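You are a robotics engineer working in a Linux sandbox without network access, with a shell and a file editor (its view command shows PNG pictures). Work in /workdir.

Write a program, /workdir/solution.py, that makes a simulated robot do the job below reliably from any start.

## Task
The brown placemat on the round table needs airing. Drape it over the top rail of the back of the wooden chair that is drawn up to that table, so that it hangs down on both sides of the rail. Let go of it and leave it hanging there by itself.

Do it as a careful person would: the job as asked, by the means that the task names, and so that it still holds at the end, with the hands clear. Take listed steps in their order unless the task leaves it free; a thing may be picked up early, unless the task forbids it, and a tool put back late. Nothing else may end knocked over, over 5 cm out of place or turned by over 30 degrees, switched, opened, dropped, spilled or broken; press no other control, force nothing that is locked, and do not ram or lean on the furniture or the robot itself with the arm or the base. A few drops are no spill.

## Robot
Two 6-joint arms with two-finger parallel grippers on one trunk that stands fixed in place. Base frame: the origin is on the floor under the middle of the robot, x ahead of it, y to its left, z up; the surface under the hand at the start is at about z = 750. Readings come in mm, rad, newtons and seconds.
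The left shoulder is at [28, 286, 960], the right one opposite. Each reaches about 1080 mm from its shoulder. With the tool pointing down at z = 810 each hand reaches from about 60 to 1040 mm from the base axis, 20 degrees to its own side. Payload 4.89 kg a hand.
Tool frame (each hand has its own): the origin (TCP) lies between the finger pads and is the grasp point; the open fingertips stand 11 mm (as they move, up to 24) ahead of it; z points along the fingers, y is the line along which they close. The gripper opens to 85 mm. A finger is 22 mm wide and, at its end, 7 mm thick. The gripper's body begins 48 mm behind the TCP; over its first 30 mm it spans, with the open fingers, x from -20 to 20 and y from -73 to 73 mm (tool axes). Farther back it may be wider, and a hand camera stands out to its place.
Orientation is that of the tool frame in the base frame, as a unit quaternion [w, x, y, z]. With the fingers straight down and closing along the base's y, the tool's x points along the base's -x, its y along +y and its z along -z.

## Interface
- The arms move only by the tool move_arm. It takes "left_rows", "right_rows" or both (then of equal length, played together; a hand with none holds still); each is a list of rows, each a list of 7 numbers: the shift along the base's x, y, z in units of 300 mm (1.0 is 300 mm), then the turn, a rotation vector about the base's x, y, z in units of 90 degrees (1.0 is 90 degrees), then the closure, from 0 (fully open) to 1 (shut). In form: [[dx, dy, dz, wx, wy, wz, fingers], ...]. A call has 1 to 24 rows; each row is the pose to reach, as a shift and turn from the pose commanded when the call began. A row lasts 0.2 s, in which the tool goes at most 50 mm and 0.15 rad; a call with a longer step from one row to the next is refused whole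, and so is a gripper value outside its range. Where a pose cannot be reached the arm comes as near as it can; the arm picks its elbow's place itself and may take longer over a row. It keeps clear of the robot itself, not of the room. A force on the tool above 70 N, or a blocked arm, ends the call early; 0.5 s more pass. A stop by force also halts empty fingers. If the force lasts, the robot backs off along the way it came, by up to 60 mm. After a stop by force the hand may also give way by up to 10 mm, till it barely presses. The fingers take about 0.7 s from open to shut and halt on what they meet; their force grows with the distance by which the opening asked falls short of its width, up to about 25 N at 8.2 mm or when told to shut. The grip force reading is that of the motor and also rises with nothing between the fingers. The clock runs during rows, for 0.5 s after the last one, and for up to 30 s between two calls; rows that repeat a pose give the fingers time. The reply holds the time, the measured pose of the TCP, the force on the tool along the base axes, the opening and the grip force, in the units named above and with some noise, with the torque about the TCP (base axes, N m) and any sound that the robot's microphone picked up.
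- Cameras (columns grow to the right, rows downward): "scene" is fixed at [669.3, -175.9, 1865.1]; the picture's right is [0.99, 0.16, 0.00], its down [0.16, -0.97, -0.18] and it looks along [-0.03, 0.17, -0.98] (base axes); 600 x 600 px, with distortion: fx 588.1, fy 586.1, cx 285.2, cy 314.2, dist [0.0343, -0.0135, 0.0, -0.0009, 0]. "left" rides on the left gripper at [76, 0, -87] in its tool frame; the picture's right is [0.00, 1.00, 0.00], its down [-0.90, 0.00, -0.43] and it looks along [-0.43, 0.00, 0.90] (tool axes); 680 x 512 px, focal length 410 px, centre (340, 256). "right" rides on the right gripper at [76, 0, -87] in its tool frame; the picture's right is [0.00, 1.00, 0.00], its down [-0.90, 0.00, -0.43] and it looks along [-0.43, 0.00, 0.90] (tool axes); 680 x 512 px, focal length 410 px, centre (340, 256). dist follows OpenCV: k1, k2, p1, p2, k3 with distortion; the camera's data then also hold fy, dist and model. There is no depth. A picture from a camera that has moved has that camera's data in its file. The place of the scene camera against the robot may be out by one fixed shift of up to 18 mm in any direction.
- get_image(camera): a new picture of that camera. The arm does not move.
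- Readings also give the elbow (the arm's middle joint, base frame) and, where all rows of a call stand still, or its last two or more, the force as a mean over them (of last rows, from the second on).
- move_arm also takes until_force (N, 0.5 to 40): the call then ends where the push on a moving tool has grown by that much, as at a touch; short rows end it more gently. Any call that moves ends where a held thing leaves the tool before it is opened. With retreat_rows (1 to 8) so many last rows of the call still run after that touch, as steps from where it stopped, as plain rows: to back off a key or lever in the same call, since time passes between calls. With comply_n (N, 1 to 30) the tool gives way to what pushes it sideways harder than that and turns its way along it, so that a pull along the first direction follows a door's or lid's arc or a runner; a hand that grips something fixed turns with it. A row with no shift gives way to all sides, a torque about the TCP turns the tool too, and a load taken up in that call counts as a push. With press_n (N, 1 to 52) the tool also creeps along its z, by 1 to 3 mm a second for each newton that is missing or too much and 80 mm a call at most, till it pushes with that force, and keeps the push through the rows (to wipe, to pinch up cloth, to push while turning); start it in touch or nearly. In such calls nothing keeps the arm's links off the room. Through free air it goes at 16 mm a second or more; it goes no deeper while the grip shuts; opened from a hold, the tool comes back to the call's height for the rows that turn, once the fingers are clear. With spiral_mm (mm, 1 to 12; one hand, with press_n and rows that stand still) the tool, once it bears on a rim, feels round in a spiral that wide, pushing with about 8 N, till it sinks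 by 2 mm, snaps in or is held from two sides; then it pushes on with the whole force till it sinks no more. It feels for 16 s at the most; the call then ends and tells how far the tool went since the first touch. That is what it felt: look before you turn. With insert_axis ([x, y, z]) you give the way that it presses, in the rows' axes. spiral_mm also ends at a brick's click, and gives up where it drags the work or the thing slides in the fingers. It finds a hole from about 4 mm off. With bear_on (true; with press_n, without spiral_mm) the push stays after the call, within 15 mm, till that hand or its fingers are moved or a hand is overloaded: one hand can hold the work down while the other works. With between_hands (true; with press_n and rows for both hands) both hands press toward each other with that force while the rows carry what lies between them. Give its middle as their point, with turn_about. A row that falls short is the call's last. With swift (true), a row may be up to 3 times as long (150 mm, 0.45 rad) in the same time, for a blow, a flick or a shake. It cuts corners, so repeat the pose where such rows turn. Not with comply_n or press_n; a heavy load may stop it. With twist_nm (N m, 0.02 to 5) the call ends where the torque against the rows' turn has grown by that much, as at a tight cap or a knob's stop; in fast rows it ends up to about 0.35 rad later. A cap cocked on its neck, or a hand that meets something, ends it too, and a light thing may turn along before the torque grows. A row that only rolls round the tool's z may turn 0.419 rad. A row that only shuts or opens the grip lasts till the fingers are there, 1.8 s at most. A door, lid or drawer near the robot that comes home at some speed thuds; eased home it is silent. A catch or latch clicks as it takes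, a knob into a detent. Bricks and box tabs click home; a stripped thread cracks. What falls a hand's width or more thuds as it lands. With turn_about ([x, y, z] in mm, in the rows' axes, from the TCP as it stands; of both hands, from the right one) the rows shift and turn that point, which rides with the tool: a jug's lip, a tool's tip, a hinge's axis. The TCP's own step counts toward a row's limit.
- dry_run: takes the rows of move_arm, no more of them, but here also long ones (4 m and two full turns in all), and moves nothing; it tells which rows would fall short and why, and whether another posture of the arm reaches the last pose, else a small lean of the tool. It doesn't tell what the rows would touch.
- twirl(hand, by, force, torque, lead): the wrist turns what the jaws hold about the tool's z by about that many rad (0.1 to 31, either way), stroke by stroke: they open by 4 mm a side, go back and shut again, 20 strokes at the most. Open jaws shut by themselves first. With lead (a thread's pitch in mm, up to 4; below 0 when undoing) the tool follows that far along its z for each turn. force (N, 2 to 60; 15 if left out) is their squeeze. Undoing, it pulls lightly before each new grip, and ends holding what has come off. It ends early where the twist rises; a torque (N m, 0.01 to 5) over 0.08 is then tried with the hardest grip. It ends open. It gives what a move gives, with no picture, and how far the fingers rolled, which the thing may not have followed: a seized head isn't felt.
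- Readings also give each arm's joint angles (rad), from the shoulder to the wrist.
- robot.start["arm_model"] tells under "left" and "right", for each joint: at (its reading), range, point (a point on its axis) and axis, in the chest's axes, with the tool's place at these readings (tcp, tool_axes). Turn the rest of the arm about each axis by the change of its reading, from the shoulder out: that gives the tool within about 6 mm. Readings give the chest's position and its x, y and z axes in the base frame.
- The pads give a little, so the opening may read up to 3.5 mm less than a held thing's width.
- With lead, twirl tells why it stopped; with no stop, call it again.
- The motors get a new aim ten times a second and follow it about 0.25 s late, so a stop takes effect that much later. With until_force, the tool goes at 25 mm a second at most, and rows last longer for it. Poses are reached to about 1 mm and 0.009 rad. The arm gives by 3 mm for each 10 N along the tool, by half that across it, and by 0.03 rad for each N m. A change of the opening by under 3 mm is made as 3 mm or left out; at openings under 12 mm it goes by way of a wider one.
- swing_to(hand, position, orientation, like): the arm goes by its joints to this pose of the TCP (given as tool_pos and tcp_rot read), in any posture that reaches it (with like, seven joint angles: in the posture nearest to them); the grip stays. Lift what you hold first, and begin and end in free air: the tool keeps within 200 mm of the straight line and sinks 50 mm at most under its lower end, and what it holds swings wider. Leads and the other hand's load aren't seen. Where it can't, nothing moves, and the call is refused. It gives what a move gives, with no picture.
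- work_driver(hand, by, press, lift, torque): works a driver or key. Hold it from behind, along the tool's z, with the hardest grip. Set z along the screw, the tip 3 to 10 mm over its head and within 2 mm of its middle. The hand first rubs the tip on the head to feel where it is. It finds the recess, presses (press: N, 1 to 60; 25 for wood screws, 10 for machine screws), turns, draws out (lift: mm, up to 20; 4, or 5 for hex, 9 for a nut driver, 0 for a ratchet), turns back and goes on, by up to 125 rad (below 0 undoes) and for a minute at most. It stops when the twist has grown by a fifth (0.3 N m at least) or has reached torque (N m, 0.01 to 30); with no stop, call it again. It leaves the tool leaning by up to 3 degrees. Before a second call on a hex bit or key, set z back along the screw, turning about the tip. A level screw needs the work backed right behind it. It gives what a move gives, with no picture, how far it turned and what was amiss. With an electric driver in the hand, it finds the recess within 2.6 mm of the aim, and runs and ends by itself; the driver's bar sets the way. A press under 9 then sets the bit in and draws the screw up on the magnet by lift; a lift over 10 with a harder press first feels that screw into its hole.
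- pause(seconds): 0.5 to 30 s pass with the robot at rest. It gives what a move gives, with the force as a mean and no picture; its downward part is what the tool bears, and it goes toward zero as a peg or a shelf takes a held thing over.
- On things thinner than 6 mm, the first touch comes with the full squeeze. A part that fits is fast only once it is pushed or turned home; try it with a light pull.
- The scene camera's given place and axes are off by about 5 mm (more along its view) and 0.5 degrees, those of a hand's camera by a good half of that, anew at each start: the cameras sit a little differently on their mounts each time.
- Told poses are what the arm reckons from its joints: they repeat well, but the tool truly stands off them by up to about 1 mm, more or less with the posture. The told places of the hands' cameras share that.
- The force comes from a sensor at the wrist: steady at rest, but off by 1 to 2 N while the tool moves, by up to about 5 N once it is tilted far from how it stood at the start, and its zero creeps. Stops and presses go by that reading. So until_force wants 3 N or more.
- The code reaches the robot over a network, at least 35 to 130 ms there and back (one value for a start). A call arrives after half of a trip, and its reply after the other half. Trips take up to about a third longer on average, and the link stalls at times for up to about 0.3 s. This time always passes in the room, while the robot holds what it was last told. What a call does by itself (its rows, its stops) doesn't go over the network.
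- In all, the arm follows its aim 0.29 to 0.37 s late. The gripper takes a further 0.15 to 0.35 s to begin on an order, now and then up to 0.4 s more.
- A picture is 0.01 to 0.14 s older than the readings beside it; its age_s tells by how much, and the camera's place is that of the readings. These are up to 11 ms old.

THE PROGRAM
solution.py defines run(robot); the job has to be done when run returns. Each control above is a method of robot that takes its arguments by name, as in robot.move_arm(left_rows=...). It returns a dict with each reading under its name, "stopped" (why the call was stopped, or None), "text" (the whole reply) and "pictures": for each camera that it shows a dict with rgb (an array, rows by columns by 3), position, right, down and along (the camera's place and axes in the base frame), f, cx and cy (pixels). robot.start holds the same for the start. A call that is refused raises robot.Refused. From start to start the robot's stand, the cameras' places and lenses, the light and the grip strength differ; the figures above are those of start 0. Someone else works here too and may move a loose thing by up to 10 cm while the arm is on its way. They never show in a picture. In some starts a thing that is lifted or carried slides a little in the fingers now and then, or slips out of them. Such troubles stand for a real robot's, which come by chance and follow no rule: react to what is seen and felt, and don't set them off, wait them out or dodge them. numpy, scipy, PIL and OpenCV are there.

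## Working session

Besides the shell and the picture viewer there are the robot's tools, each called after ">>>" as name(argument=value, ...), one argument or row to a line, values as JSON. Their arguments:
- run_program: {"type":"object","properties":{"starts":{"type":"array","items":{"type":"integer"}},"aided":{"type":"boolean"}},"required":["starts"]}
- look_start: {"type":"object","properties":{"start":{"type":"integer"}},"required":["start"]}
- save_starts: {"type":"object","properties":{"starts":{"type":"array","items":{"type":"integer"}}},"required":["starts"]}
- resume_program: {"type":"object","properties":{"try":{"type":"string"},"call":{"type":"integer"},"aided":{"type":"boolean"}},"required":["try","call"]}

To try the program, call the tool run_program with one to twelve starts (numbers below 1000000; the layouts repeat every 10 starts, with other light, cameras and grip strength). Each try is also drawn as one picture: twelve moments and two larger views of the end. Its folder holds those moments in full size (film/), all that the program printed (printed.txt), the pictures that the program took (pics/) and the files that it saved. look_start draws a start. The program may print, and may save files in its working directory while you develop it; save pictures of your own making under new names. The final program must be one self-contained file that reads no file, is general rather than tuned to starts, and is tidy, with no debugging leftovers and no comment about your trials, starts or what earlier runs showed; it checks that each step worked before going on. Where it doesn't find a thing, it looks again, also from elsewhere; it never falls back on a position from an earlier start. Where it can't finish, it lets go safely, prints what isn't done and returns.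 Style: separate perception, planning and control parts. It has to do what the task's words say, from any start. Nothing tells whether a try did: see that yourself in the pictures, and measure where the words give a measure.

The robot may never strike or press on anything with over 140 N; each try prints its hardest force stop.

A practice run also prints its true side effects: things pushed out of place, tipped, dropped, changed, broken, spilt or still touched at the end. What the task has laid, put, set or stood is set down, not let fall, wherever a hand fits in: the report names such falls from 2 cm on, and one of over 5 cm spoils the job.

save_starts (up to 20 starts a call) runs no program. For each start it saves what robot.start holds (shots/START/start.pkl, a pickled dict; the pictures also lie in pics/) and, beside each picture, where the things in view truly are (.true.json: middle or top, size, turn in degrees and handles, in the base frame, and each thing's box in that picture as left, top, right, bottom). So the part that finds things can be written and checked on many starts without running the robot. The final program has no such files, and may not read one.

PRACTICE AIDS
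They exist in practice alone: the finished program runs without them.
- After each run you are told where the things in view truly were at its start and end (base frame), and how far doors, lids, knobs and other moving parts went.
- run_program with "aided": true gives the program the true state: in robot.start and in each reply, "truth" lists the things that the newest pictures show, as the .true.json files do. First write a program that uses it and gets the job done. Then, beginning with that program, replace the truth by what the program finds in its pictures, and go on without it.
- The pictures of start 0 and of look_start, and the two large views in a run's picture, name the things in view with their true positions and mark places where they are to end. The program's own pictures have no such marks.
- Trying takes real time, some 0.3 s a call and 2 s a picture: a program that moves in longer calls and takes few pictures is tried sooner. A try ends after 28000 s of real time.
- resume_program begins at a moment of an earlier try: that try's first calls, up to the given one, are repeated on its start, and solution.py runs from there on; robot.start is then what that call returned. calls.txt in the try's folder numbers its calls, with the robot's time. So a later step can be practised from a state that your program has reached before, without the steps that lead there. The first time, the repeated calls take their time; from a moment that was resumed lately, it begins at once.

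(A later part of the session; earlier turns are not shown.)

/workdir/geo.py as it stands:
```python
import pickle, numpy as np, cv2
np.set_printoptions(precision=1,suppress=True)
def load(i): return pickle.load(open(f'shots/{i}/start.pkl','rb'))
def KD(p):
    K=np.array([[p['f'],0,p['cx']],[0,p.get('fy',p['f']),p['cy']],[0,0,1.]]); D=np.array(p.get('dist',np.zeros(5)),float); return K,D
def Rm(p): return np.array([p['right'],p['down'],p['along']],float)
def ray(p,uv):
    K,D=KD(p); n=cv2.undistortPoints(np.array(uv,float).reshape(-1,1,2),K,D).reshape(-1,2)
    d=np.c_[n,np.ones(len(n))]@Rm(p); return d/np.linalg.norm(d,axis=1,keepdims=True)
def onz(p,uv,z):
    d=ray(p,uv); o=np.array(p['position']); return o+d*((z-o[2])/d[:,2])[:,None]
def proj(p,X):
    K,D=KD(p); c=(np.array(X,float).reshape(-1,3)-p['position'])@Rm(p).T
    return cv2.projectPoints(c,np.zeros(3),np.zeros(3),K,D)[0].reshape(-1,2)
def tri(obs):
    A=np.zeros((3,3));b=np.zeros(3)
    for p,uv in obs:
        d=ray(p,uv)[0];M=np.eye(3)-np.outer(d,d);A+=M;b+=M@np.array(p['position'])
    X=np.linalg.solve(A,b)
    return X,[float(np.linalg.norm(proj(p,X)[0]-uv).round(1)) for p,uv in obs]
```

>>> run_program(
  starts=[1,2,3,4,5,6,7,8,9,10],
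  aided=true,
)

```text
start 1: the program ran to its end; ended at 52 s after 34 calls; force stops 0; side effects: none; picture: runs/007_start1/film.png
truly, at the start (base frame, mm): placemat middle [1011.0, -445.0, 752.0], its own corners [[787.0, -629.0, 753.0], [1091.0, -716.0, 755.0], [1221.0, -272.0, 756.0], [919.0, -185.0, 752.0]], 100% lying open
truly, at the end (base frame, mm): placemat middle [550.0, 181.0, 745.0], its own corners [[408.0, 114.0, 586.0], [712.0, 127.0, 607.0], [685.0, 209.0, 670.0], [396.0, 212.0, 675.0]], 21% lying open; wooden chair middle [564.0, -34.0, 444.0], turned 3.0 degrees
4
13.2 right [948.2, -619.8, 889.9] F [-0.6, -0.2, -0.7] T [0.01, -0.06, 0.0] w 72.2 0.0 None []
pic h0 [([1011.0, -445.0, 752.0], [[787.0, -629.0, 753.0], [1091.0, -716.0, 755.0], [1221.0, -272.0, 756.0], [919.0, -185.0, 752.0]], 1.0)]
14.7 right [952.9, -624.2, 792.7] F [-0.5, -0.2, 0.0] T [0.01, -0.06, 0.01] w 72.5 0.1 None []
pic pre0 [([1011.0, -445.0, 752.0], [[787.0, -629.0, 753.0], [1091.0, -716.0, 755.0], [1221.0, -272.0, 756.0], [919.0, -185.0, 752.0]], 1.0)]
17.1 right [953.3, -625.0, 767.6] F [-0.8, 0.4, 2.3] T [-0.07, -0.04, 0.0] w 72.5 0.9 stopped in row 2 (right hand): the force on the tool changed by as much as was asked; the commanded pose now lies on the row's line, as far along as the tool got []
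22.1 right [954.1, -625.4, 776.0] F [-1.9, -0.9, 8.4] T [-0.03, -0.07, -0.02] w 3.5 37.9 None []
pic pinch [([1003.0, -472.0, 754.0], [[802.0, -662.0, 752.0], [1066.0, -735.0, 752.0], [1212.0, -302.0, 756.0], [908.0, -216.0, 752.0]], 0.96)]
27.2 right [721.2, -333.0, 1166.4] F [-0.6, -1.2, -1.0] T [0.1, -0.07, -0.03] w 3.5 37.3 None []
29.2 right [650.0, -249.5, 1259.9] F [-0.7, -0.9, -2.3] T [0.16, -0.08, -0.06] w 3.5 37.8 None []
pic hang [([652.0, -236.0, 1066.0], [[644.0, -300.0, 1125.0], [678.0, -305.0, 1132.0], [785.0, -227.0, 851.0], [501.0, -187.0, 860.0]], 0.19)]
33.3 left [329.6, 403.5, 1099.6] F [0.6, -1.4, -0.7] T [0.15, 0.02, 0.12] w 85.0 0.1 None []
38.1 right [547.8, 241.2, 1334.6] F [-0.4, -3.2, -1.4] T [0.16, 0.0, -0.05] w 3.5 37.5 None []
pic a [([551.0, 270.0, 1152.0], [[517.0, 242.0, 1191.0], [577.0, 241.0, 1194.0], [669.0, 298.0, 941.0], [424.0, 289.0, 943.0]], 0.16)]
41.5 right [549.9, 230.5, 1040.4] F [-0.5, -2.4, -1.7] T [0.35, -0.01, -0.04] w 3.5 38.1 None []
46.3 right [557.1, 76.0, 729.2] F [-0.4, -1.5, -0.1] T [0.33, -0.04, 0.01] w 3.5 37.9 None []
47.5 right [556.0, 111.2, 703.0] F [-0.7, -1.2, 0.1] T [0.27, -0.08, -0.04] w 3.5 38.6 None []
pic d [([551.0, 173.0, 752.0], [[435.0, 88.0, 605.0], [689.0, 121.0, 617.0], [685.0, 214.0, 670.0], [396.0, 232.0, 675.0]], 0.29)]
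49.8 right [556.2, 110.3, 702.8] F [-0.6, -1.3, -0.2] T [0.18, -0.07, -0.06] w 42.5 0.0 None []
51.6 right [560.0, 38.9, 798.4] F [-0.8, -1.3, -0.2] T [0.17, -0.04, -0.08] w 42.5 0.0 None []
pic f [([550.0, 181.0, 745.0], [[408.0, 114.0, 586.0], [712.0, 127.0, 607.0], [685.0, 209.0, 670.0], [396.0, 212.0, 675.0]], 0.21)]
pic f3 [([550.0, 181.0, 745.0], [[408.0, 114.0, 586.0], [712.0, 127.0, 607.0], [685.0, 209.0, 670.0], [396.0, 212.0, 675.0]], 0.21)]

start 2: the program ran to its end; ended at 47 s after 34 calls; force stops 0; side effects: none; picture: runs/007_start2/film.png
truly, at the start (base frame, mm): placemat middle [975.0, -409.0, 752.0], its own corners [[752.0, -594.0, 753.0], [1055.0, -680.0, 755.0], [1186.0, -237.0, 756.0], [883.0, -150.0, 752.0]], 100% lying open
truly, at the end (base frame, mm): placemat middle [515.0, 216.0, 745.0], its own corners [[374.0, 149.0, 586.0], [677.0, 163.0, 607.0], [649.0, 231.0, 670.0], [363.0, 250.0, 674.0]], 21% lying open; wooden chair middle [528.0, 2.0, 444.0], turned 3.0 degrees
0)]
reach 874.165121153923
11.7 right [918.2, -589.2, 882.2] F [0.2, -0.5, -0.1] T [0.05, 0.05, -0.02] w 72.3 0.1 None []
pic h0 [([975.0, -409.0, 752.0], [[752.0, -594.0, 753.0], [1055.0, -680.0, 755.0], [1186.0, -237.0, 756.0], [883.0, -150.0, 752.0]], 1.0)]
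13.0 right [918.1, -588.5, 792.6] F [0.0, -0.5, 0.2] T [0.06, 0.0, -0.03] w 72.3 0.0 None []
pic pre0 [([975.0, -409.0, 752.0], [[752.0, -594.0, 753.0], [1055.0, -680.0, 755.0], [1186.0, -237.0, 756.0], [883.0, -150.0, 752.0]], 1.0)]
15.1 right [917.6, -588.3, 767.9] F [0.1, 0.3, 2.2] T [-0.07, 0.05, -0.02] w 72.3 0.2 stopped in row 2 (right hand): the force on the tool changed by as much as was asked; the commanded pose now lies on the row's line, as far along as the tool got []
20.0 right [918.3, -589.3, 776.9] F [1.3, -0.8, 6.7] T [-0.03, -0.06, -0.02] w 6.1 23.8 None []
pic pinch [([968.0, -435.0, 754.0], [[766.0, -624.0, 752.0], [1032.0, -696.0, 752.0], [1176.0, -264.0, 756.0], [873.0, -179.0, 752.0]], 0.96)]
24.8 right [707.3, -315.7, 1184.4] F [-0.2, -1.0, -0.1] T [0.06, 0.01, -0.03] w 3.5 29.7 None []
26.3 right [649.5, -250.9, 1260.5] F [0.4, -1.7, 0.1] T [0.07, 0.09, 0.0] w 3.5 30.3 None []
pic hang [([652.0, -230.0, 1068.0], [[654.0, -288.0, 1124.0], [662.0, -316.0, 1136.0], [781.0, -226.0, 852.0], [507.0, -211.0, 858.0]], 0.28)]
29.8 left [325.8, 419.5, 1108.0] F [-0.2, -0.1, -0.2] T [0.03, -0.04, -0.01] w 85.1 0.0 None []
34.6 right [512.2, 277.2, 1334.8] F [1.9, -1.7, 2.0] T [-0.34, 0.09, 0.22] w 3.5 30.0 None []
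pic a [([514.0, 317.0, 1155.0], [[476.0, 286.0, 1193.0], [535.0, 267.0, 1194.0], [644.0, 367.0, 948.0], [373.0, 353.0, 950.0]], 0.16)]
37.8 right [513.3, 267.4, 1040.0] F [1.0, -1.4, 1.8] T [-0.14, 0.1, 0.1] w 3.5 29.5 None []
42.4 right [522.0, 110.4, 729.4] F [0.5, -1.3, 1.7] T [0.12, 0.09, 0.01] w 3.5 29.7 None []
43.5 right [520.2, 147.4, 702.9] F [0.4, -1.1, 1.6] T [0.14, 0.08, 0.03] w 3.5 29.3 None []
pic d [([515.0, 208.0, 752.0], [[403.0, 128.0, 604.0], [652.0, 142.0, 618.0], [650.0, 237.0, 670.0], [360.0, 264.0, 676.0]], 0.29)]
45.7 right [520.1, 147.4, 702.9] F [0.1, -1.6, 1.6] T [0.08, 0.04, 0.0] w 42.2 0.1 None []
47.2 right [523.5, 75.7, 798.4] F [0.1, -0.4, 1.4] T [-0.08, 0.06, -0.02] w 42.9 0.1 None []
pic f [([515.0, 216.0, 745.0], [[374.0, 149.0, 586.0], [677.0, 163.0, 607.0], [649.0, 231.0, 670.0], [363.0, 250.0, 674.0]], 0.21)]
pic f3 [([515.0, 216.0, 745.0], [[374.0, 149.0, 586.0], [677.0, 163.0, 607.0], [649.0, 231.0, 670.0], [363.0, 250.0, 674.0]], 0.21)]

start 3: the program ran to its end; ended at 50 s after 35 calls; force stops 0; side effects: none; picture: runs/007_start3/film.png
truly, at the start (base frame, mm): placemat middle [1011.0, -373.0, 752.0], its own corners [[788.0, -558.0, 753.0], [1091.0, -645.0, 755.0], [1222.0, -201.0, 756.0], [919.0, -114.0, 752.0]], 100% lying open
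truly, at the end (base frame, mm): placemat middle [551.0, 251.0, 746.0], its own corners [[409.0, 185.0, 586.0], [712.0, 198.0, 606.0], [686.0, 268.0, 670.0], [398.0, 284.0, 675.0]], 21% lying open; wooden chair middle [564.0, 37.0, 444.0], turned 3.0 degrees
6, 0.03] w 72.4 0.0 None []
pic h0 [([1011.0, -373.0, 752.0], [[788.0, -558.0, 753.0], [1091.0, -645.0, 755.0], [1222.0, -201.0, 756.0], [919.0, -114.0, 752.0]], 1.0)]
14.2 right [953.6, -553.1, 791.6] F [-0.9, 0.0, 0.4] T [0.0, -0.11, 0.0] w 72.4 0.1 None []
pic pre0 [([1011.0, -373.0, 752.0], [[788.0, -558.0, 753.0], [1091.0, -645.0, 755.0], [1222.0, -201.0, 756.0], [919.0, -114.0, 752.0]], 1.0)]
16.2 right [953.7, -553.3, 768.5] F [-0.1, 0.5, 2.7] T [-0.11, -0.03, 0.03] w 72.4 0.1 stopped in row 1 (right hand): the force on the tool changed by as much as was asked; the commanded pose now lies on the row's line, as far along as the tool got []
20.5 right [954.1, -554.6, 776.5] F [-1.1, -1.3, 8.5] T [-0.2, -0.04, 0.02] w 7.5 31.8 None []
pic pinch [([1004.0, -400.0, 754.0], [[802.0, -589.0, 752.0], [1067.0, -663.0, 752.0], [1212.0, -229.0, 756.0], [909.0, -144.0, 752.0]], 0.96)]
25.2 right [706.8, -315.0, 1183.7] F [0.9, -1.5, 0.6] T [0.05, 0.1, 0.09] w 7.1 29.3 None []
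26.7 right [650.4, -250.2, 1260.1] F [0.7, -0.8, 0.2] T [-0.07, 0.06, 0.08] w 7.1 29.5 None []
pic hang [([650.0, -234.0, 1066.0], [[635.0, -282.0, 1122.0], [698.0, -320.0, 1143.0], [786.0, -232.0, 848.0], [483.0, -176.0, 868.0]], 0.18)]
30.6 left [308.4, 484.4, 1090.3] F [1.3, 0.8, 0.4] T [-0.06, 0.16, -0.1] w 85.3 0.1 None []
36.0 right [549.6, 285.8, 1335.2] F [2.3, -1.1, 1.2] T [-0.45, 0.03, 0.3] w 3.7 36.5 None []
36.9 right [548.3, 312.5, 1334.7] F [2.5, -1.1, 0.7] T [-0.39, 0.05, 0.34] w 3.7 35.7 None []
pic a [([552.0, 349.0, 1151.0], [[527.0, 322.0, 1193.0], [572.0, 314.0, 1193.0], [675.0, 351.0, 939.0], [427.0, 426.0, 948.0]], 0.15)]
40.0 right [549.3, 303.3, 1040.4] F [1.6, -0.8, 1.0] T [-0.24, 0.09, 0.19] w 3.7 35.7 None []
44.7 right [558.4, 147.9, 728.6] F [1.6, -1.4, 1.6] T [0.05, 0.17, 0.19] w 3.7 35.5 None []
45.9 right [555.5, 182.6, 702.4] F [1.3, -1.4, 2.4] T [-0.02, 0.13, 0.13] w 3.7 35.8 None []
pic d [([551.0, 243.0, 752.0], [[436.0, 154.0, 607.0], [687.0, 180.0, 620.0], [684.0, 265.0, 669.0], [402.0, 284.0, 673.0]], 0.29)]
48.0 right [555.7, 182.4, 702.6] F [1.1, -0.7, 1.7] T [-0.17, 0.11, 0.12] w 42.5 0.1 None []
49.5 right [560.3, 111.1, 799.0] F [2.1, -0.8, 0.3] T [-0.04, 0.22, 0.18] w 42.8 0.0 None []
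pic f [([551.0, 251.0, 746.0], [[409.0, 185.0, 586.0], [712.0, 198.0, 606.0], [686.0, 268.0, 670.0], [398.0, 284.0, 675.0]], 0.21)]
pic f3 [([551.0, 251.0, 746.0], [[409.0, 185.0, 586.0], [712.0, 198.0, 606.0], [686.0, 268.0, 670.0], [398.0, 284.0, 675.0]], 0.21)]

start 4: the program ran to its end; ended at 50 s after 34 calls; force stops 0; side effects: none; picture: runs/007_start4/film.png
truly, at the start (base frame, mm): placemat middle [1011.0, -445.0, 752.0], its own corners [[787.0, -629.0, 753.0], [1091.0, -716.0, 755.0], [1221.0, -272.0, 756.0], [919.0, -185.0, 752.0]], 100% lying open
truly, at the end (base frame, mm): placemat middle [551.0, 180.0, 745.0], its own corners [[409.0, 114.0, 585.0], [712.0, 127.0, 605.0], [687.0, 202.0, 673.0], [400.0, 214.0, 674.0]], 21% lying open; wooden chair middle [564.0, -34.0, 444.0], turned 3.0 degrees
h 916.2716473544424
13.0 right [947.7, -620.6, 889.6] F [0.1, -0.1, -0.5] T [0.02, 0.01, -0.01] w 71.8 0.0 None []
pic h0 [([1011.0, -445.0, 752.0], [[787.0, -629.0, 753.0], [1091.0, -716.0, 755.0], [1221.0, -272.0, 756.0], [919.0, -185.0, 752.0]], 1.0)]
14.4 right [952.8, -624.1, 793.0] F [0.3, 0.2, -0.1] T [-0.06, 0.03, 0.01] w 72.6 0.0 None []
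pic pre0 [([1011.0, -445.0, 752.0], [[787.0, -629.0, 753.0], [1091.0, -716.0, 755.0], [1221.0, -272.0, 756.0], [919.0, -185.0, 752.0]], 1.0)]
16.8 right [953.4, -624.4, 767.8] F [0.0, 0.4, 1.9] T [-0.07, 0.03, 0.02] w 72.6 0.6 stopped in row 2 (right hand): the force on the tool changed by as much as was asked; the commanded pose now lies on the row's line, as far along as the tool got []
21.1 right [953.7, -625.7, 776.5] F [-0.4, -2.2, 9.0] T [-0.03, 0.02, 0.01] w 8.4 22.7 None []
pic pinch [([1004.0, -471.0, 754.0], [[801.0, -660.0, 752.0], [1066.0, -734.0, 752.0], [1213.0, -301.0, 756.0], [909.0, -215.0, 752.0]], 0.96)]
26.0 right [721.5, -331.6, 1166.5] F [-0.1, 1.2, -2.0] T [-0.07, -0.02, 0.03] w 8.0 21.1 None []
27.8 right [650.2, -250.7, 1259.7] F [-0.2, 2.0, -2.6] T [-0.04, -0.01, 0.03] w 8.0 20.7 None []
pic hang [([654.0, -241.0, 1067.0], [[642.0, -313.0, 1131.0], [701.0, -314.0, 1140.0], [797.0, -226.0, 852.0], [487.0, -215.0, 862.0]], 0.18)]
31.6 left [329.5, 403.5, 1099.6] F [1.1, 0.5, -0.1] T [-0.05, 0.09, -0.07] w 85.1 0.1 None []
36.2 right [547.9, 241.4, 1335.2] F [0.9, 2.3, -3.4] T [0.27, 0.08, 0.17] w 6.8 17.5 None []
pic a [([551.0, 276.0, 1151.0], [[512.0, 226.0, 1193.0], [583.0, 225.0, 1198.0], [682.0, 313.0, 941.0], [410.0, 323.0, 945.0]], 0.16)]
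39.5 right [549.8, 230.8, 1040.6] F [0.3, 2.1, -2.6] T [0.07, 0.06, 0.12] w 6.8 17.3 None []
44.2 right [557.3, 75.5, 728.6] F [0.2, 2.1, -1.2] T [-0.02, 0.01, 0.08] w 6.8 16.7 None []
45.4 right [555.7, 111.1, 703.3] F [-0.5, 1.3, -1.2] T [0.03, -0.04, 0.01] w 6.8 16.7 None []
pic d [([551.0, 172.0, 752.0], [[437.0, 85.0, 604.0], [687.0, 113.0, 617.0], [685.0, 194.0, 672.0], [403.0, 211.0, 673.0]], 0.29)]
47.7 right [555.6, 111.1, 703.2] F [-0.4, 1.3, -1.5] T [0.02, -0.03, 0.01] w 42.9 0.1 None []
49.2 right [560.0, 39.4, 798.3] F [0.0, 1.9, -1.0] T [-0.09, 0.01, 0.04] w 42.9 0.0 None []
pic f [([551.0, 180.0, 745.0], [[409.0, 114.0, 585.0], [712.0, 127.0, 605.0], [687.0, 202.0, 673.0], [400.0, 214.0, 674.0]], 0.21)]
pic f3 [([551.0, 180.0, 745.0], [[409.0, 114.0, 585.0], [712.0, 127.0, 605.0], [687.0, 202.0, 673.0], [400.0, 214.0, 674.0]], 0.21)]

start 5: the program ran to its end; ended at 51 s after 34 calls; force stops 0; side effects: none; picture: runs/007_start5/film.png
truly, at the start (base frame, mm): placemat middle [975.0, -409.0, 752.0], its own corners [[752.0, -594.0, 753.0], [1055.0, -680.0, 755.0], [1186.0, -237.0, 756.0], [883.0, -150.0, 752.0]], 100% lying open
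truly, at the end (base frame, mm): placemat middle [515.0, 216.0, 745.0], its own corners [[372.0, 149.0, 587.0], [676.0, 163.0, 606.0], [651.0, 233.0, 671.0], [364.0, 251.0, 673.0]], 21% lying open; wooden chair middle [528.0, 2.0, 444.0], turned 3.0 degrees
.0]], 1.0)]
reach 874.165121153923
12.3 right [918.1, -587.5, 882.1] F [-0.3, -1.0, -0.2] T [0.11, -0.05, 0.01] w 72.5 0.1 None []
pic h0 [([975.0, -409.0, 752.0], [[752.0, -594.0, 753.0], [1055.0, -680.0, 755.0], [1186.0, -237.0, 756.0], [883.0, -150.0, 752.0]], 1.0)]
13.7 right [917.6, -589.4, 792.3] F [0.0, -0.8, -0.1] T [0.1, 0.0, 0.0] w 72.5 0.1 None []
pic pre0 [([975.0, -409.0, 752.0], [[752.0, -594.0, 753.0], [1055.0, -680.0, 755.0], [1186.0, -237.0, 756.0], [883.0, -150.0, 752.0]], 1.0)]
16.0 right [917.5, -589.4, 767.4] F [0.3, 0.0, 1.9] T [-0.01, 0.08, 0.01] w 72.5 0.6 stopped in row 2 (right hand): the force on the tool changed by as much as was asked; the commanded pose now lies on the row's line, as far along as the tool got []
22.7 right [918.4, -590.3, 776.0] F [0.8, -1.2, 7.8] T [-0.04, -0.08, -0.04] w 4.1 15.0 None []
pic pinch [([968.0, -437.0, 754.0], [[767.0, -626.0, 752.0], [1031.0, -700.0, 752.0], [1176.0, -266.0, 756.0], [872.0, -181.0, 752.0]], 0.96)]
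27.5 right [707.2, -315.6, 1183.6] F [0.5, -1.3, 1.0] T [0.02, 0.08, 0.03] w 4.1 14.9 None []
29.1 right [649.6, -250.2, 1259.4] F [0.7, -2.0, 1.8] T [0.0, 0.1, 0.06] w 4.1 15.2 None []
pic hang [([653.0, -231.0, 1066.0], [[642.0, -301.0, 1125.0], [682.0, -299.0, 1128.0], [787.0, -223.0, 852.0], [505.0, -171.0, 861.0]], 0.19)]
32.5 left [325.6, 419.7, 1108.7] F [0.0, -1.3, -0.4] T [0.23, -0.04, 0.05] w 85.2 0.0 None []
37.3 right [511.7, 276.2, 1335.4] F [1.5, -2.7, 5.7] T [-0.78, 0.03, 0.17] w 4.1 15.3 None []
pic a [([515.0, 313.0, 1152.0], [[480.0, 280.0, 1191.0], [536.0, 281.0, 1193.0], [624.0, 358.0, 941.0], [397.0, 347.0, 942.0]], 0.15)]
40.5 right [513.9, 267.2, 1039.8] F [1.0, -2.7, 4.2] T [-0.35, 0.09, 0.13] w 4.1 15.6 None []
45.3 right [522.2, 111.5, 729.3] F [0.9, -2.5, 3.8] T [0.04, 0.11, 0.1] w 4.1 15.1 None []
46.4 right [518.9, 147.3, 703.0] F [0.6, -1.8, 2.9] T [0.05, 0.05, 0.04] w 4.1 14.9 None []
pic d [([516.0, 210.0, 751.0], [[406.0, 145.0, 597.0], [651.0, 159.0, 615.0], [649.0, 229.0, 670.0], [366.0, 256.0, 672.0]], 0.28)]
48.6 right [519.0, 147.1, 702.6] F [1.1, -2.3, 3.0] T [0.02, 0.13, 0.1] w 42.7 0.0 None []
50.4 right [522.2, 75.2, 798.1] F [0.3, -1.9, 3.2] T [-0.05, 0.05, 0.01] w 42.7 0.2 None []
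pic f [([515.0, 216.0, 745.0], [[372.0, 149.0, 587.0], [676.0, 163.0, 606.0], [651.0, 233.0, 671.0], [364.0, 251.0, 673.0]], 0.21)]
pic f3 [([515.0, 216.0, 745.0], [[372.0, 149.0, 587.0], [676.0, 163.0, 606.0], [651.0, 233.0, 671.0], [364.0, 251.0, 673.0]], 0.21)]

start 6: the program ran to its end; ended at 52 s after 35 calls; force stops 0; side effects: none; picture: runs/007_start6/film.png
truly, at the start (base frame, mm): placemat middle [1011.0, -374.0, 752.0], its own corners [[787.0, -558.0, 753.0], [1091.0, -645.0, 755.0], [1221.0, -202.0, 756.0], [919.0, -114.0, 752.0]], 100% lying open
truly, at the end (base frame, mm): placemat middle [551.0, 251.0, 745.0], its own corners [[410.0, 186.0, 585.0], [712.0, 198.0, 606.0], [686.0, 274.0, 671.0], [398.0, 284.0, 674.0]], 21% lying open; wooden chair middle [564.0, 37.0, 444.0], turned 3.0 degrees
.1 None []
pic h0 [([1011.0, -374.0, 752.0], [[787.0, -558.0, 753.0], [1091.0, -645.0, 755.0], [1221.0, -202.0, 756.0], [919.0, -114.0, 752.0]], 1.0)]
14.7 right [953.6, -553.3, 792.6] F [0.3, -0.3, 0.5] T [0.04, 0.04, 0.02] w 72.3 0.0 None []
pic pre0 [([1011.0, -374.0, 752.0], [[787.0, -558.0, 753.0], [1091.0, -645.0, 755.0], [1221.0, -202.0, 756.0], [919.0, -114.0, 752.0]], 1.0)]
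17.0 right [953.5, -553.4, 767.7] F [-0.3, 0.1, 2.5] T [0.0, -0.07, 0.02] w 72.3 0.1 stopped in row 2 (right hand): the force on the tool changed by as much as was asked; the commanded pose now lies on the row's line, as far along as the tool got []
21.2 right [953.8, -554.8, 776.0] F [-2.1, -1.0, 8.6] T [-0.08, -0.07, -0.01] w 8.0 17.4 None []
pic pinch [([1003.0, -401.0, 754.0], [[801.0, -590.0, 752.0], [1066.0, -663.0, 752.0], [1212.0, -230.0, 756.0], [908.0, -145.0, 752.0]], 0.96)]
26.1 right [707.2, -315.2, 1183.5] F [0.0, 0.6, -1.9] T [-0.06, 0.04, 0.01] w 3.5 19.5 None []
27.7 right [649.7, -250.4, 1260.3] F [-0.3, 1.1, -1.5] T [-0.13, 0.03, 0.01] w 3.5 20.5 None []
pic hang [([655.0, -230.0, 1068.0], [[651.0, -287.0, 1122.0], [665.0, -312.0, 1134.0], [783.0, -234.0, 854.0], [518.0, -217.0, 854.0]], 0.27)]
31.9 left [308.7, 483.7, 1090.6] F [0.9, 0.4, 1.1] T [0.02, 0.19, -0.06] w 85.1 0.1 None []
36.8 right [550.4, 284.4, 1334.7] F [-0.3, 3.1, -2.6] T [-0.05, 0.1, 0.04] w 3.5 19.9 None []
38.1 right [548.0, 312.8, 1334.6] F [-1.1, 3.2, -2.3] T [-0.07, 0.06, -0.06] w 3.5 19.9 None []
pic a [([549.0, 353.0, 1154.0], [[524.0, 321.0, 1191.0], [577.0, 308.0, 1194.0], [690.0, 356.0, 946.0], [396.0, 408.0, 956.0]], 0.16)]
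41.4 right [549.6, 301.1, 1040.9] F [-0.1, 2.4, -1.7] T [-0.11, 0.09, 0.04] w 3.5 19.7 None []
46.2 right [557.2, 146.5, 728.7] F [-0.3, 2.3, -0.4] T [-0.12, 0.04, 0.03] w 3.5 20.2 None []
47.4 right [556.0, 182.3, 702.7] F [-0.8, 1.2, -0.3] T [-0.04, -0.02, -0.02] w 3.5 20.3 None []
pic d [([551.0, 243.0, 752.0], [[439.0, 164.0, 603.0], [687.0, 179.0, 618.0], [685.0, 270.0, 671.0], [403.0, 282.0, 672.0]], 0.29)]
49.7 right [556.0, 182.4, 702.8] F [-0.8, 1.3, -0.6] T [-0.12, -0.04, -0.03] w 42.9 0.1 None []
51.5 right [559.7, 110.5, 798.7] F [-0.2, 1.5, -1.5] T [-0.07, 0.04, 0.02] w 42.9 0.0 None []
pic f [([551.0, 251.0, 745.0], [[410.0, 186.0, 585.0], [712.0, 198.0, 606.0], [686.0, 274.0, 671.0], [398.0, 284.0, 674.0]], 0.21)]
pic f3 [([551.0, 251.0, 745.0], [[410.0, 186.0, 585.0], [712.0, 198.0, 606.0], [686.0, 274.0, 671.0], [398.0, 284.0, 674.0]], 0.21)]

start 7: the program ran to its end; ended at 46 s after 34 calls; force stops 0; side effects: none; picture: runs/007_start7/film.png
truly, at the start (base frame, mm): placemat middle [1011.0, -445.0, 752.0], its own corners [[787.0, -629.0, 753.0], [1091.0, -716.0, 755.0], [1221.0, -272.0, 756.0], [919.0, -185.0, 752.0]], 100% lying open
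truly, at the end (base frame, mm): placemat middle [551.0, 180.0, 745.0], its own corners [[410.0, 114.0, 583.0], [713.0, 127.0, 606.0], [685.0, 204.0, 673.0], [400.0, 214.0, 673.0]], 21% lying open; wooden chair middle [564.0, -34.0, 444.0], turned 3.0 degrees
, 752.0]], 1.0)]
reach 916.2716473544424
11.4 right [948.3, -619.7, 891.6] F [0.0, 0.0, 0.2] T [0.0, 0.0, 0.0] w 72.4 0.1 None []
pic h0 [([1011.0, -445.0, 752.0], [[787.0, -629.0, 753.0], [1091.0, -716.0, 755.0], [1221.0, -272.0, 756.0], [919.0, -185.0, 752.0]], 1.0)]
12.7 right [952.6, -624.5, 791.5] F [0.1, 0.3, 0.5] T [-0.05, 0.01, 0.0] w 72.4 0.2 None []
pic pre0 [([1011.0, -445.0, 752.0], [[787.0, -629.0, 753.0], [1091.0, -716.0, 755.0], [1221.0, -272.0, 756.0], [919.0, -185.0, 752.0]], 1.0)]
14.8 right [952.8, -624.3, 768.4] F [0.1, 0.4, 2.3] T [-0.08, 0.03, 0.0] w 72.4 0.7 stopped in row 1 (right hand): the force on the tool changed by as much as was asked; the commanded pose now lies on the row's line, as far along as the tool got []
18.6 right [953.8, -625.1, 777.1] F [0.6, -1.3, 8.3] T [-0.1, -0.06, 0.02] w 6.5 21.4 None []
pic pinch [([1004.0, -471.0, 754.0], [[802.0, -660.0, 752.0], [1067.0, -733.0, 752.0], [1212.0, -301.0, 756.0], [909.0, -215.0, 752.0]], 0.96)]
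23.6 right [720.7, -332.9, 1166.6] F [0.6, -0.5, -0.7] T [0.09, 0.04, 0.03] w 3.5 25.8 None []
25.2 right [650.4, -249.5, 1259.5] F [0.9, 0.1, -1.2] T [0.02, 0.03, 0.06] w 3.5 26.0 None []
pic hang [([655.0, -224.0, 1066.0], [[651.0, -293.0, 1125.0], [661.0, -315.0, 1135.0], [761.0, -219.0, 846.0], [539.0, -198.0, 848.0]], 0.3)]
29.1 left [328.9, 404.1, 1099.8] F [0.8, -1.7, -1.4] T [0.17, 0.03, 0.02] w 85.3 0.1 None []
33.6 right [547.9, 241.3, 1335.3] F [1.4, -1.1, -1.6] T [0.19, -0.06, 0.2] w 3.5 25.6 None []
pic a [([552.0, 280.0, 1154.0], [[522.0, 234.0, 1192.0], [569.0, 224.0, 1194.0], [681.0, 329.0, 947.0], [412.0, 321.0, 949.0]], 0.17)]
36.7 right [549.2, 231.1, 1040.0] F [1.7, -0.6, -0.9] T [0.18, 0.04, 0.22] w 3.5 26.3 None []
41.4 right [557.6, 74.8, 728.9] F [0.8, -0.4, 0.1] T [0.22, 0.04, 0.11] w 3.5 25.5 None []
42.4 right [556.5, 111.2, 703.0] F [0.8, -0.3, 0.7] T [0.15, 0.04, 0.08] w 3.5 26.3 None []
pic d [([551.0, 171.0, 752.0], [[442.0, 88.0, 603.0], [689.0, 104.0, 619.0], [683.0, 193.0, 672.0], [402.0, 214.0, 673.0]], 0.29)]
44.5 right [556.5, 111.2, 703.1] F [0.8, -0.3, 0.5] T [0.09, 0.04, 0.08] w 42.9 0.0 None []
46.0 right [560.2, 38.6, 798.2] F [1.1, -0.5, -0.5] T [0.2, 0.06, 0.12] w 42.9 0.1 None []
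pic f [([551.0, 180.0, 745.0], [[410.0, 114.0, 583.0], [713.0, 127.0, 606.0], [685.0, 204.0, 673.0], [400.0, 214.0, 673.0]], 0.21)]
pic f3 [([551.0, 180.0, 745.0], [[410.0, 114.0, 583.0], [713.0, 127.0, 606.0], [685.0, 204.0, 673.0], [400.0, 214.0, 673.0]], 0.21)]

start 8: the program ran to its end; ended at 46 s after 34 calls; force stops 0; side effects: none; picture: runs/007_start8/film.png
truly, at the start (base frame, mm): placemat middle [976.0, -409.0, 752.0], its own corners [[752.0, -593.0, 753.0], [1056.0, -680.0, 755.0], [1186.0, -237.0, 756.0], [883.0, -149.0, 752.0]], 100% lying open
truly, at the end (base frame, mm): placemat middle [515.0, 215.0, 745.0], its own corners [[374.0, 157.0, 584.0], [675.0, 164.0, 606.0], [649.0, 232.0, 670.0], [363.0, 250.0, 674.0]], 22% lying open; wooden chair middle [528.0, 2.0, 444.0], turned 3.0 degrees
96623689
11.6 right [917.3, -588.2, 882.4] F [0.2, 0.0, 0.3] T [-0.01, 0.03, 0.01] w 72.4 0.1 None []
pic h0 [([976.0, -409.0, 752.0], [[752.0, -593.0, 753.0], [1056.0, -680.0, 755.0], [1186.0, -237.0, 756.0], [883.0, -149.0, 752.0]], 1.0)]
12.8 right [918.4, -588.9, 791.5] F [0.1, -0.1, 0.3] T [0.0, 0.01, 0.01] w 72.4 0.1 None []
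pic pre0 [([976.0, -409.0, 752.0], [[752.0, -593.0, 753.0], [1056.0, -680.0, 755.0], [1186.0, -237.0, 756.0], [883.0, -149.0, 752.0]], 1.0)]
14.9 right [919.0, -588.7, 768.0] F [-0.2, 0.2, 1.8] T [-0.05, 0.03, 0.0] w 72.4 0.7 stopped in row 1 (right hand): the force on the tool changed by as much as was asked; the commanded pose now lies on the row's line, as far along as the tool got []
19.1 right [919.4, -589.8, 777.2] F [-0.4, -0.8, 8.8] T [-0.12, 0.02, -0.01] w 4.8 26.3 None []
pic pinch [([968.0, -435.0, 754.0], [[766.0, -623.0, 752.0], [1031.0, -698.0, 752.0], [1177.0, -265.0, 756.0], [874.0, -179.0, 752.0]], 0.96)]
23.8 right [707.3, -315.7, 1183.8] F [-1.0, 0.2, -0.7] T [-0.06, -0.07, -0.07] w 3.6 25.7 None []
25.2 right [649.8, -250.1, 1259.9] F [-1.5, 0.4, -1.2] T [-0.06, -0.15, -0.13] w 3.6 25.9 None []
pic hang [([656.0, -227.0, 1068.0], [[658.0, -291.0, 1125.0], [672.0, -318.0, 1139.0], [789.0, -213.0, 855.0], [522.0, -222.0, 853.0]], 0.29)]
28.7 left [325.4, 419.9, 1107.4] F [-0.7, -0.1, -1.3] T [0.04, -0.12, 0.03] w 85.2 0.1 None []
33.3 right [511.8, 277.2, 1335.6] F [-2.6, 0.2, -1.5] T [0.03, -0.08, -0.35] w 3.6 26.1 None []
pic a [([512.0, 319.0, 1155.0], [[485.0, 281.0, 1192.0], [547.0, 269.0, 1196.0], [637.0, 368.0, 946.0], [372.0, 373.0, 953.0]], 0.16)]
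36.5 right [515.0, 266.8, 1039.9] F [-1.5, 0.7, -1.4] T [0.05, -0.09, -0.16] w 3.6 25.7 None []
41.1 right [522.9, 110.9, 729.3] F [-1.8, 1.0, 0.1] T [0.0, -0.16, -0.13] w 3.6 26.5 None []
42.2 right [520.8, 147.1, 702.2] F [-1.4, 0.6, -0.2] T [0.06, -0.14, -0.08] w 3.6 26.5 None []
pic d [([516.0, 207.0, 751.0], [[419.0, 150.0, 594.0], [653.0, 141.0, 618.0], [648.0, 229.0, 670.0], [360.0, 259.0, 676.0]], 0.29)]
44.3 right [520.9, 147.6, 702.3] F [-1.5, 0.8, -0.1] T [-0.07, -0.16, -0.11] w 42.8 0.2 None []
45.9 right [525.2, 76.8, 798.5] F [-1.3, 0.8, -0.5] T [-0.03, -0.11, -0.13] w 42.8 0.1 None []
pic f [([515.0, 215.0, 745.0], [[374.0, 157.0, 584.0], [675.0, 164.0, 606.0], [649.0, 232.0, 670.0], [363.0, 250.0, 674.0]], 0.22)]
pic f3 [([515.0, 215.0, 745.0], [[374.0, 157.0, 584.0], [675.0, 164.0, 606.0], [649.0, 232.0, 670.0], [363.0, 250.0, 674.0]], 0.22)]

start 9: the program ran to its end; ended at 51 s after 35 calls; force stops 0; side effects: none; picture: runs/007_start9/film.png
truly, at the start (base frame, mm): placemat middle [1011.0, -374.0, 752.0], its own corners [[787.0, -558.0, 753.0], [1091.0, -645.0, 755.0], [1221.0, -202.0, 756.0], [919.0, -114.0, 752.0]], 100% lying open
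truly, at the end (base frame, mm): placemat middle [551.0, 250.0, 745.0], its own corners [[409.0, 191.0, 584.0], [711.0, 199.0, 605.0], [685.0, 269.0, 672.0], [399.0, 285.0, 674.0]], 22% lying open; wooden chair middle [564.0, 37.0, 444.0], turned 3.0 degrees
72.5 0.0 None []
pic h0 [([1011.0, -374.0, 752.0], [[787.0, -558.0, 753.0], [1091.0, -645.0, 755.0], [1221.0, -202.0, 756.0], [919.0, -114.0, 752.0]], 1.0)]
13.9 right [953.6, -553.4, 792.1] F [-0.5, -0.4, 0.0] T [0.07, -0.09, 0.01] w 72.5 0.0 None []
pic pre0 [([1011.0, -374.0, 752.0], [[787.0, -558.0, 753.0], [1091.0, -645.0, 755.0], [1221.0, -202.0, 756.0], [919.0, -114.0, 752.0]], 1.0)]
16.0 right [953.4, -553.6, 768.1] F [0.2, 0.4, 1.3] T [-0.07, -0.01, 0.0] w 72.5 0.2 stopped in row 2 (right hand): the force on the tool changed by as much as was asked; the commanded pose now lies on the row's line, as far along as the tool got []
20.4 right [954.2, -554.6, 777.1] F [0.5, -0.6, 8.1] T [-0.08, -0.1, 0.02] w 5.5 14.4 None []
pic pinch [([1003.0, -401.0, 754.0], [[801.0, -590.0, 752.0], [1067.0, -663.0, 752.0], [1212.0, -230.0, 756.0], [908.0, -145.0, 752.0]], 0.96)]
25.2 right [706.9, -315.9, 1182.8] F [0.4, -0.1, -1.5] T [0.01, 0.05, -0.03] w 3.5 21.7 None []
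26.7 right [649.9, -249.9, 1260.0] F [1.2, -0.3, -1.1] T [-0.03, 0.09, 0.01] w 3.5 22.1 None []
pic hang [([656.0, -228.0, 1067.0], [[651.0, -294.0, 1125.0], [663.0, -320.0, 1139.0], [782.0, -220.0, 852.0], [526.0, -216.0, 850.0]], 0.29)]
30.7 left [308.3, 484.3, 1090.8] F [0.2, -1.2, -0.1] T [0.14, -0.03, 0.02] w 85.0 0.0 None []
36.3 right [549.8, 284.3, 1335.7] F [1.7, 0.3, -1.0] T [-0.12, -0.03, 0.07] w 3.5 22.1 None []
37.2 right [548.7, 311.3, 1334.7] F [1.5, 0.2, -1.0] T [-0.12, -0.06, 0.05] w 3.5 21.2 None []
pic a [([550.0, 341.0, 1151.0], [[521.0, 314.0, 1191.0], [575.0, 306.0, 1193.0], [663.0, 341.0, 937.0], [429.0, 411.0, 946.0]], 0.17)]
40.4 right [549.3, 302.7, 1039.8] F [1.7, 0.6, -0.9] T [-0.07, 0.05, 0.09] w 3.5 21.8 None []
45.1 right [558.1, 146.3, 729.4] F [0.9, 0.3, -0.1] T [0.05, 0.06, 0.02] w 3.5 21.9 None []
46.3 right [555.5, 181.5, 702.7] F [0.4, 0.3, 0.4] T [-0.01, -0.01, -0.05] w 3.5 22.0 None []
pic d [([551.0, 242.0, 751.0], [[454.0, 185.0, 594.0], [687.0, 180.0, 618.0], [682.0, 258.0, 671.0], [401.0, 281.0, 674.0]], 0.28)]
48.5 right [555.4, 181.5, 702.8] F [0.8, 0.2, 0.2] T [-0.07, 0.04, -0.02] w 42.9 0.1 None []
50.9 right [558.8, 110.6, 799.2] F [0.9, 0.2, -0.1] T [-0.03, 0.06, -0.02] w 42.9 0.1 None []
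pic f [([551.0, 250.0, 745.0], [[409.0, 191.0, 584.0], [711.0, 199.0, 605.0], [685.0, 269.0, 672.0], [399.0, 285.0, 674.0]], 0.22)]
pic f3 [([551.0, 250.0, 745.0], [[409.0, 191.0, 584.0], [711.0, 199.0, 605.0], [685.0, 269.0, 672.0], [399.0, 285.0, 674.0]], 0.22)]

start 10: the program ran to its end; ended at 51 s after 35 calls; force stops 0; side effects: none; picture: runs/007_start10/film.png
truly, at the start (base frame, mm): placemat middle [1011.0, -374.0, 752.0], its own corners [[787.0, -558.0, 753.0], [1091.0, -645.0, 755.0], [1221.0, -202.0, 756.0], [919.0, -114.0, 752.0]], 100% lying open
truly, at the end (base frame, mm): placemat middle [551.0, 251.0, 745.0], its own corners [[409.0, 184.0, 585.0], [712.0, 198.0, 605.0], [688.0, 275.0, 673.0], [400.0, 284.0, 674.0]], 21% lying open; wooden chair middle [564.0, 37.0, 444.0], turned 3.0 degrees
.1 None []
pic h0 [([1011.0, -374.0, 752.0], [[787.0, -558.0, 753.0], [1091.0, -645.0, 755.0], [1221.0, -202.0, 756.0], [919.0, -114.0, 752.0]], 1.0)]
14.0 right [953.6, -554.2, 792.0] F [-0.6, 0.4, 0.0] T [-0.06, -0.08, 0.01] w 72.1 0.0 None []
pic pre0 [([1011.0, -374.0, 752.0], [[787.0, -558.0, 753.0], [1091.0, -645.0, 755.0], [1221.0, -202.0, 756.0], [919.0, -114.0, 752.0]], 1.0)]
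16.2 right [953.7, -554.2, 768.0] F [-1.5, 0.7, 2.3] T [-0.15, -0.14, 0.0] w 72.4 0.7 stopped in row 2 (right hand): the force on the tool changed by as much as was asked; the commanded pose now lies on the row's line, as far along as the tool got []
21.3 right [954.6, -554.5, 776.4] F [-0.4, -1.8, 7.6] T [-0.11, -0.07, -0.01] w 4.1 29.6 None []
pic pinch [([1003.0, -401.0, 754.0], [[802.0, -590.0, 752.0], [1066.0, -663.0, 752.0], [1212.0, -230.0, 756.0], [908.0, -145.0, 752.0]], 0.96)]
26.2 right [706.5, -315.8, 1183.4] F [0.3, 0.3, -1.1] T [-0.1, 0.07, 0.0] w 3.5 30.0 None []
27.8 right [650.1, -250.6, 1260.0] F [-0.9, -0.5, -0.9] T [-0.04, -0.05, -0.09] w 3.5 29.7 None []
pic hang [([657.0, -229.0, 1068.0], [[661.0, -291.0, 1124.0], [716.0, -304.0, 1141.0], [780.0, -254.0, 851.0], [507.0, -188.0, 858.0]], 0.25)]
31.8 left [309.0, 483.5, 1090.8] F [-0.3, -1.2, 1.2] T [0.2, -0.01, 0.07] w 85.3 0.0 None []
36.6 right [549.5, 285.4, 1334.7] F [0.1, -1.9, -0.7] T [-0.11, 0.08, -0.03] w 3.5 30.2 None []
37.8 right [548.4, 311.7, 1334.9] F [0.0, -2.5, -0.8] T [-0.07, 0.1, -0.06] w 3.5 29.5 None []
pic a [([554.0, 354.0, 1155.0], [[530.0, 312.0, 1190.0], [596.0, 299.0, 1198.0], [688.0, 374.0, 947.0], [414.0, 423.0, 953.0]], 0.16)]
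41.0 right [549.3, 301.5, 1040.8] F [-0.5, -1.3, 0.1] T [-0.07, 0.05, -0.07] w 3.5 30.1 None []
45.8 right [557.7, 147.0, 729.3] F [-0.6, -0.1, 0.7] T [0.02, 0.0, -0.03] w 3.5 29.6 None []
46.9 right [555.7, 182.2, 702.1] F [-1.0, -1.2, 0.3] T [0.16, -0.07, -0.09] w 3.5 29.2 None []
pic d [([552.0, 243.0, 752.0], [[438.0, 161.0, 603.0], [688.0, 183.0, 616.0], [688.0, 272.0, 674.0], [402.0, 288.0, 672.0]], 0.29)]
49.2 right [555.7, 182.3, 702.1] F [-1.0, -1.5, 0.0] T [0.12, -0.06, -0.1] w 42.9 0.0 None []
50.8 right [560.0, 110.4, 798.3] F [0.2, -0.1, -0.6] T [0.0, 0.09, 0.0] w 42.9 0.1 None []
pic f [([551.0, 251.0, 745.0], [[409.0, 184.0, 585.0], [712.0, 198.0, 605.0], [688.0, 275.0, 673.0], [400.0, 284.0, 674.0]], 0.21)]
pic f3 [([551.0, 251.0, 745.0], [[409.0, 184.0, 585.0], [712.0, 198.0, 605.0], [688.0, 275.0, 673.0], [400.0, 284.0, 674.0]], 0.21)]
```

```bash
cd /workdir; cat > st1.py <<'E'
from geo import *
import time
def L(i,n): return pickle.load(open(f'runs/007_start{i}/p_{n}.pkl','rb'))
def rectify(ref,other):
    R=Rm(ref);K,_=KD(ref);H=K@R@Rm(other).T@np.linalg.inv(K)
    b=R@(np.array(other['position'])-ref['position'])
    return cv2.warpPerspective(other['rgb'],H,ref['rgb'].shape[1::-1]),b
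def disp(a,b,flip):
    if flip:a,b=a[:,::-1],b[:,::-1]
    n=96;pad=lambda x:cv2.copyMakeBorder(np.ascontiguousarray(x),0,0,n,0,cv2.BORDER_CONSTANT)
    s=cv2.StereoSGBM_create(0,n,5,P1=8*3*25,P2=48*3*25,uniquenessRatio=8,speckleWindowSize=60,speckleRange=1,disp12MaxDiff=1,mode=cv2.STEREO_SGBM_MODE_HH4)
    d=s.compute(pad(a),pad(b))[:,n:]/16.
    return d[:,::-1] if flip else d
def cloud(P):
    ref=P[1];Z=[]
    for o in (P[0],P[2]):
        im,b=rectify(ref,o);d=disp(cv2.GaussianBlur(ref['rgb'],(0,0),.8),cv2.GaussianBlur(im,(0,0),.8),b[0]<0)
        Z.append(np.where(d>8,d/(ref['f']*abs(b[0])),np.nan))
    ok=np.abs(Z[0]-Z[1])*410*60<1.5
    dep=np.where(ok,2/(Z[0]+Z[1]),np.nan)
    v,u=np.mgrid[:512,:680]
    c=np.dstack([(u-ref['cx'])/ref['f'],(v-ref['cy'])/ref['f'],np.ones_like(u)])*dep[...,None]
    return c@Rm(ref)+ref['position']
def col(z,lo,hi):
    c=cv2.applyColorMap(np.clip((np.nan_to_num(z)-lo)/(hi-lo)*255,0,255).astype(np.uint8),cv2.COLORMAP_TURBO);c[np.isnan(z)]=0;return c
if __name__=='__main__':
  rows=[]
  for i in (1,5,9):
    t=time.time()
    P=[L(i,f'c{k}') for k in range(3)];X=cloud(P)
    Q=[L(i,f'm{k}') for k in range(3)];Y=cloud(Q);print(time.time()-t,np.nanmedian(Y[100:300,250:450,2]))
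    rows.append(np.hstack([P[1]['rgb'][...,::-1],col(X[...,2],300,950),Q[1]['rgb'][...,::-1],col(Y[...,2],700,800)]))
  cv2.imwrite('viz/a.jpg',cv2.resize(np.vstack(rows),None,fx=.65,fy=.65,interpolation=cv2.INTER_AREA))
E
python3 st1.py
```

```text
0.5280635356903076 752.3414384239541
0.5556185245513916 740.4513309234176
0.5057334899902344 755.6080305965439
```

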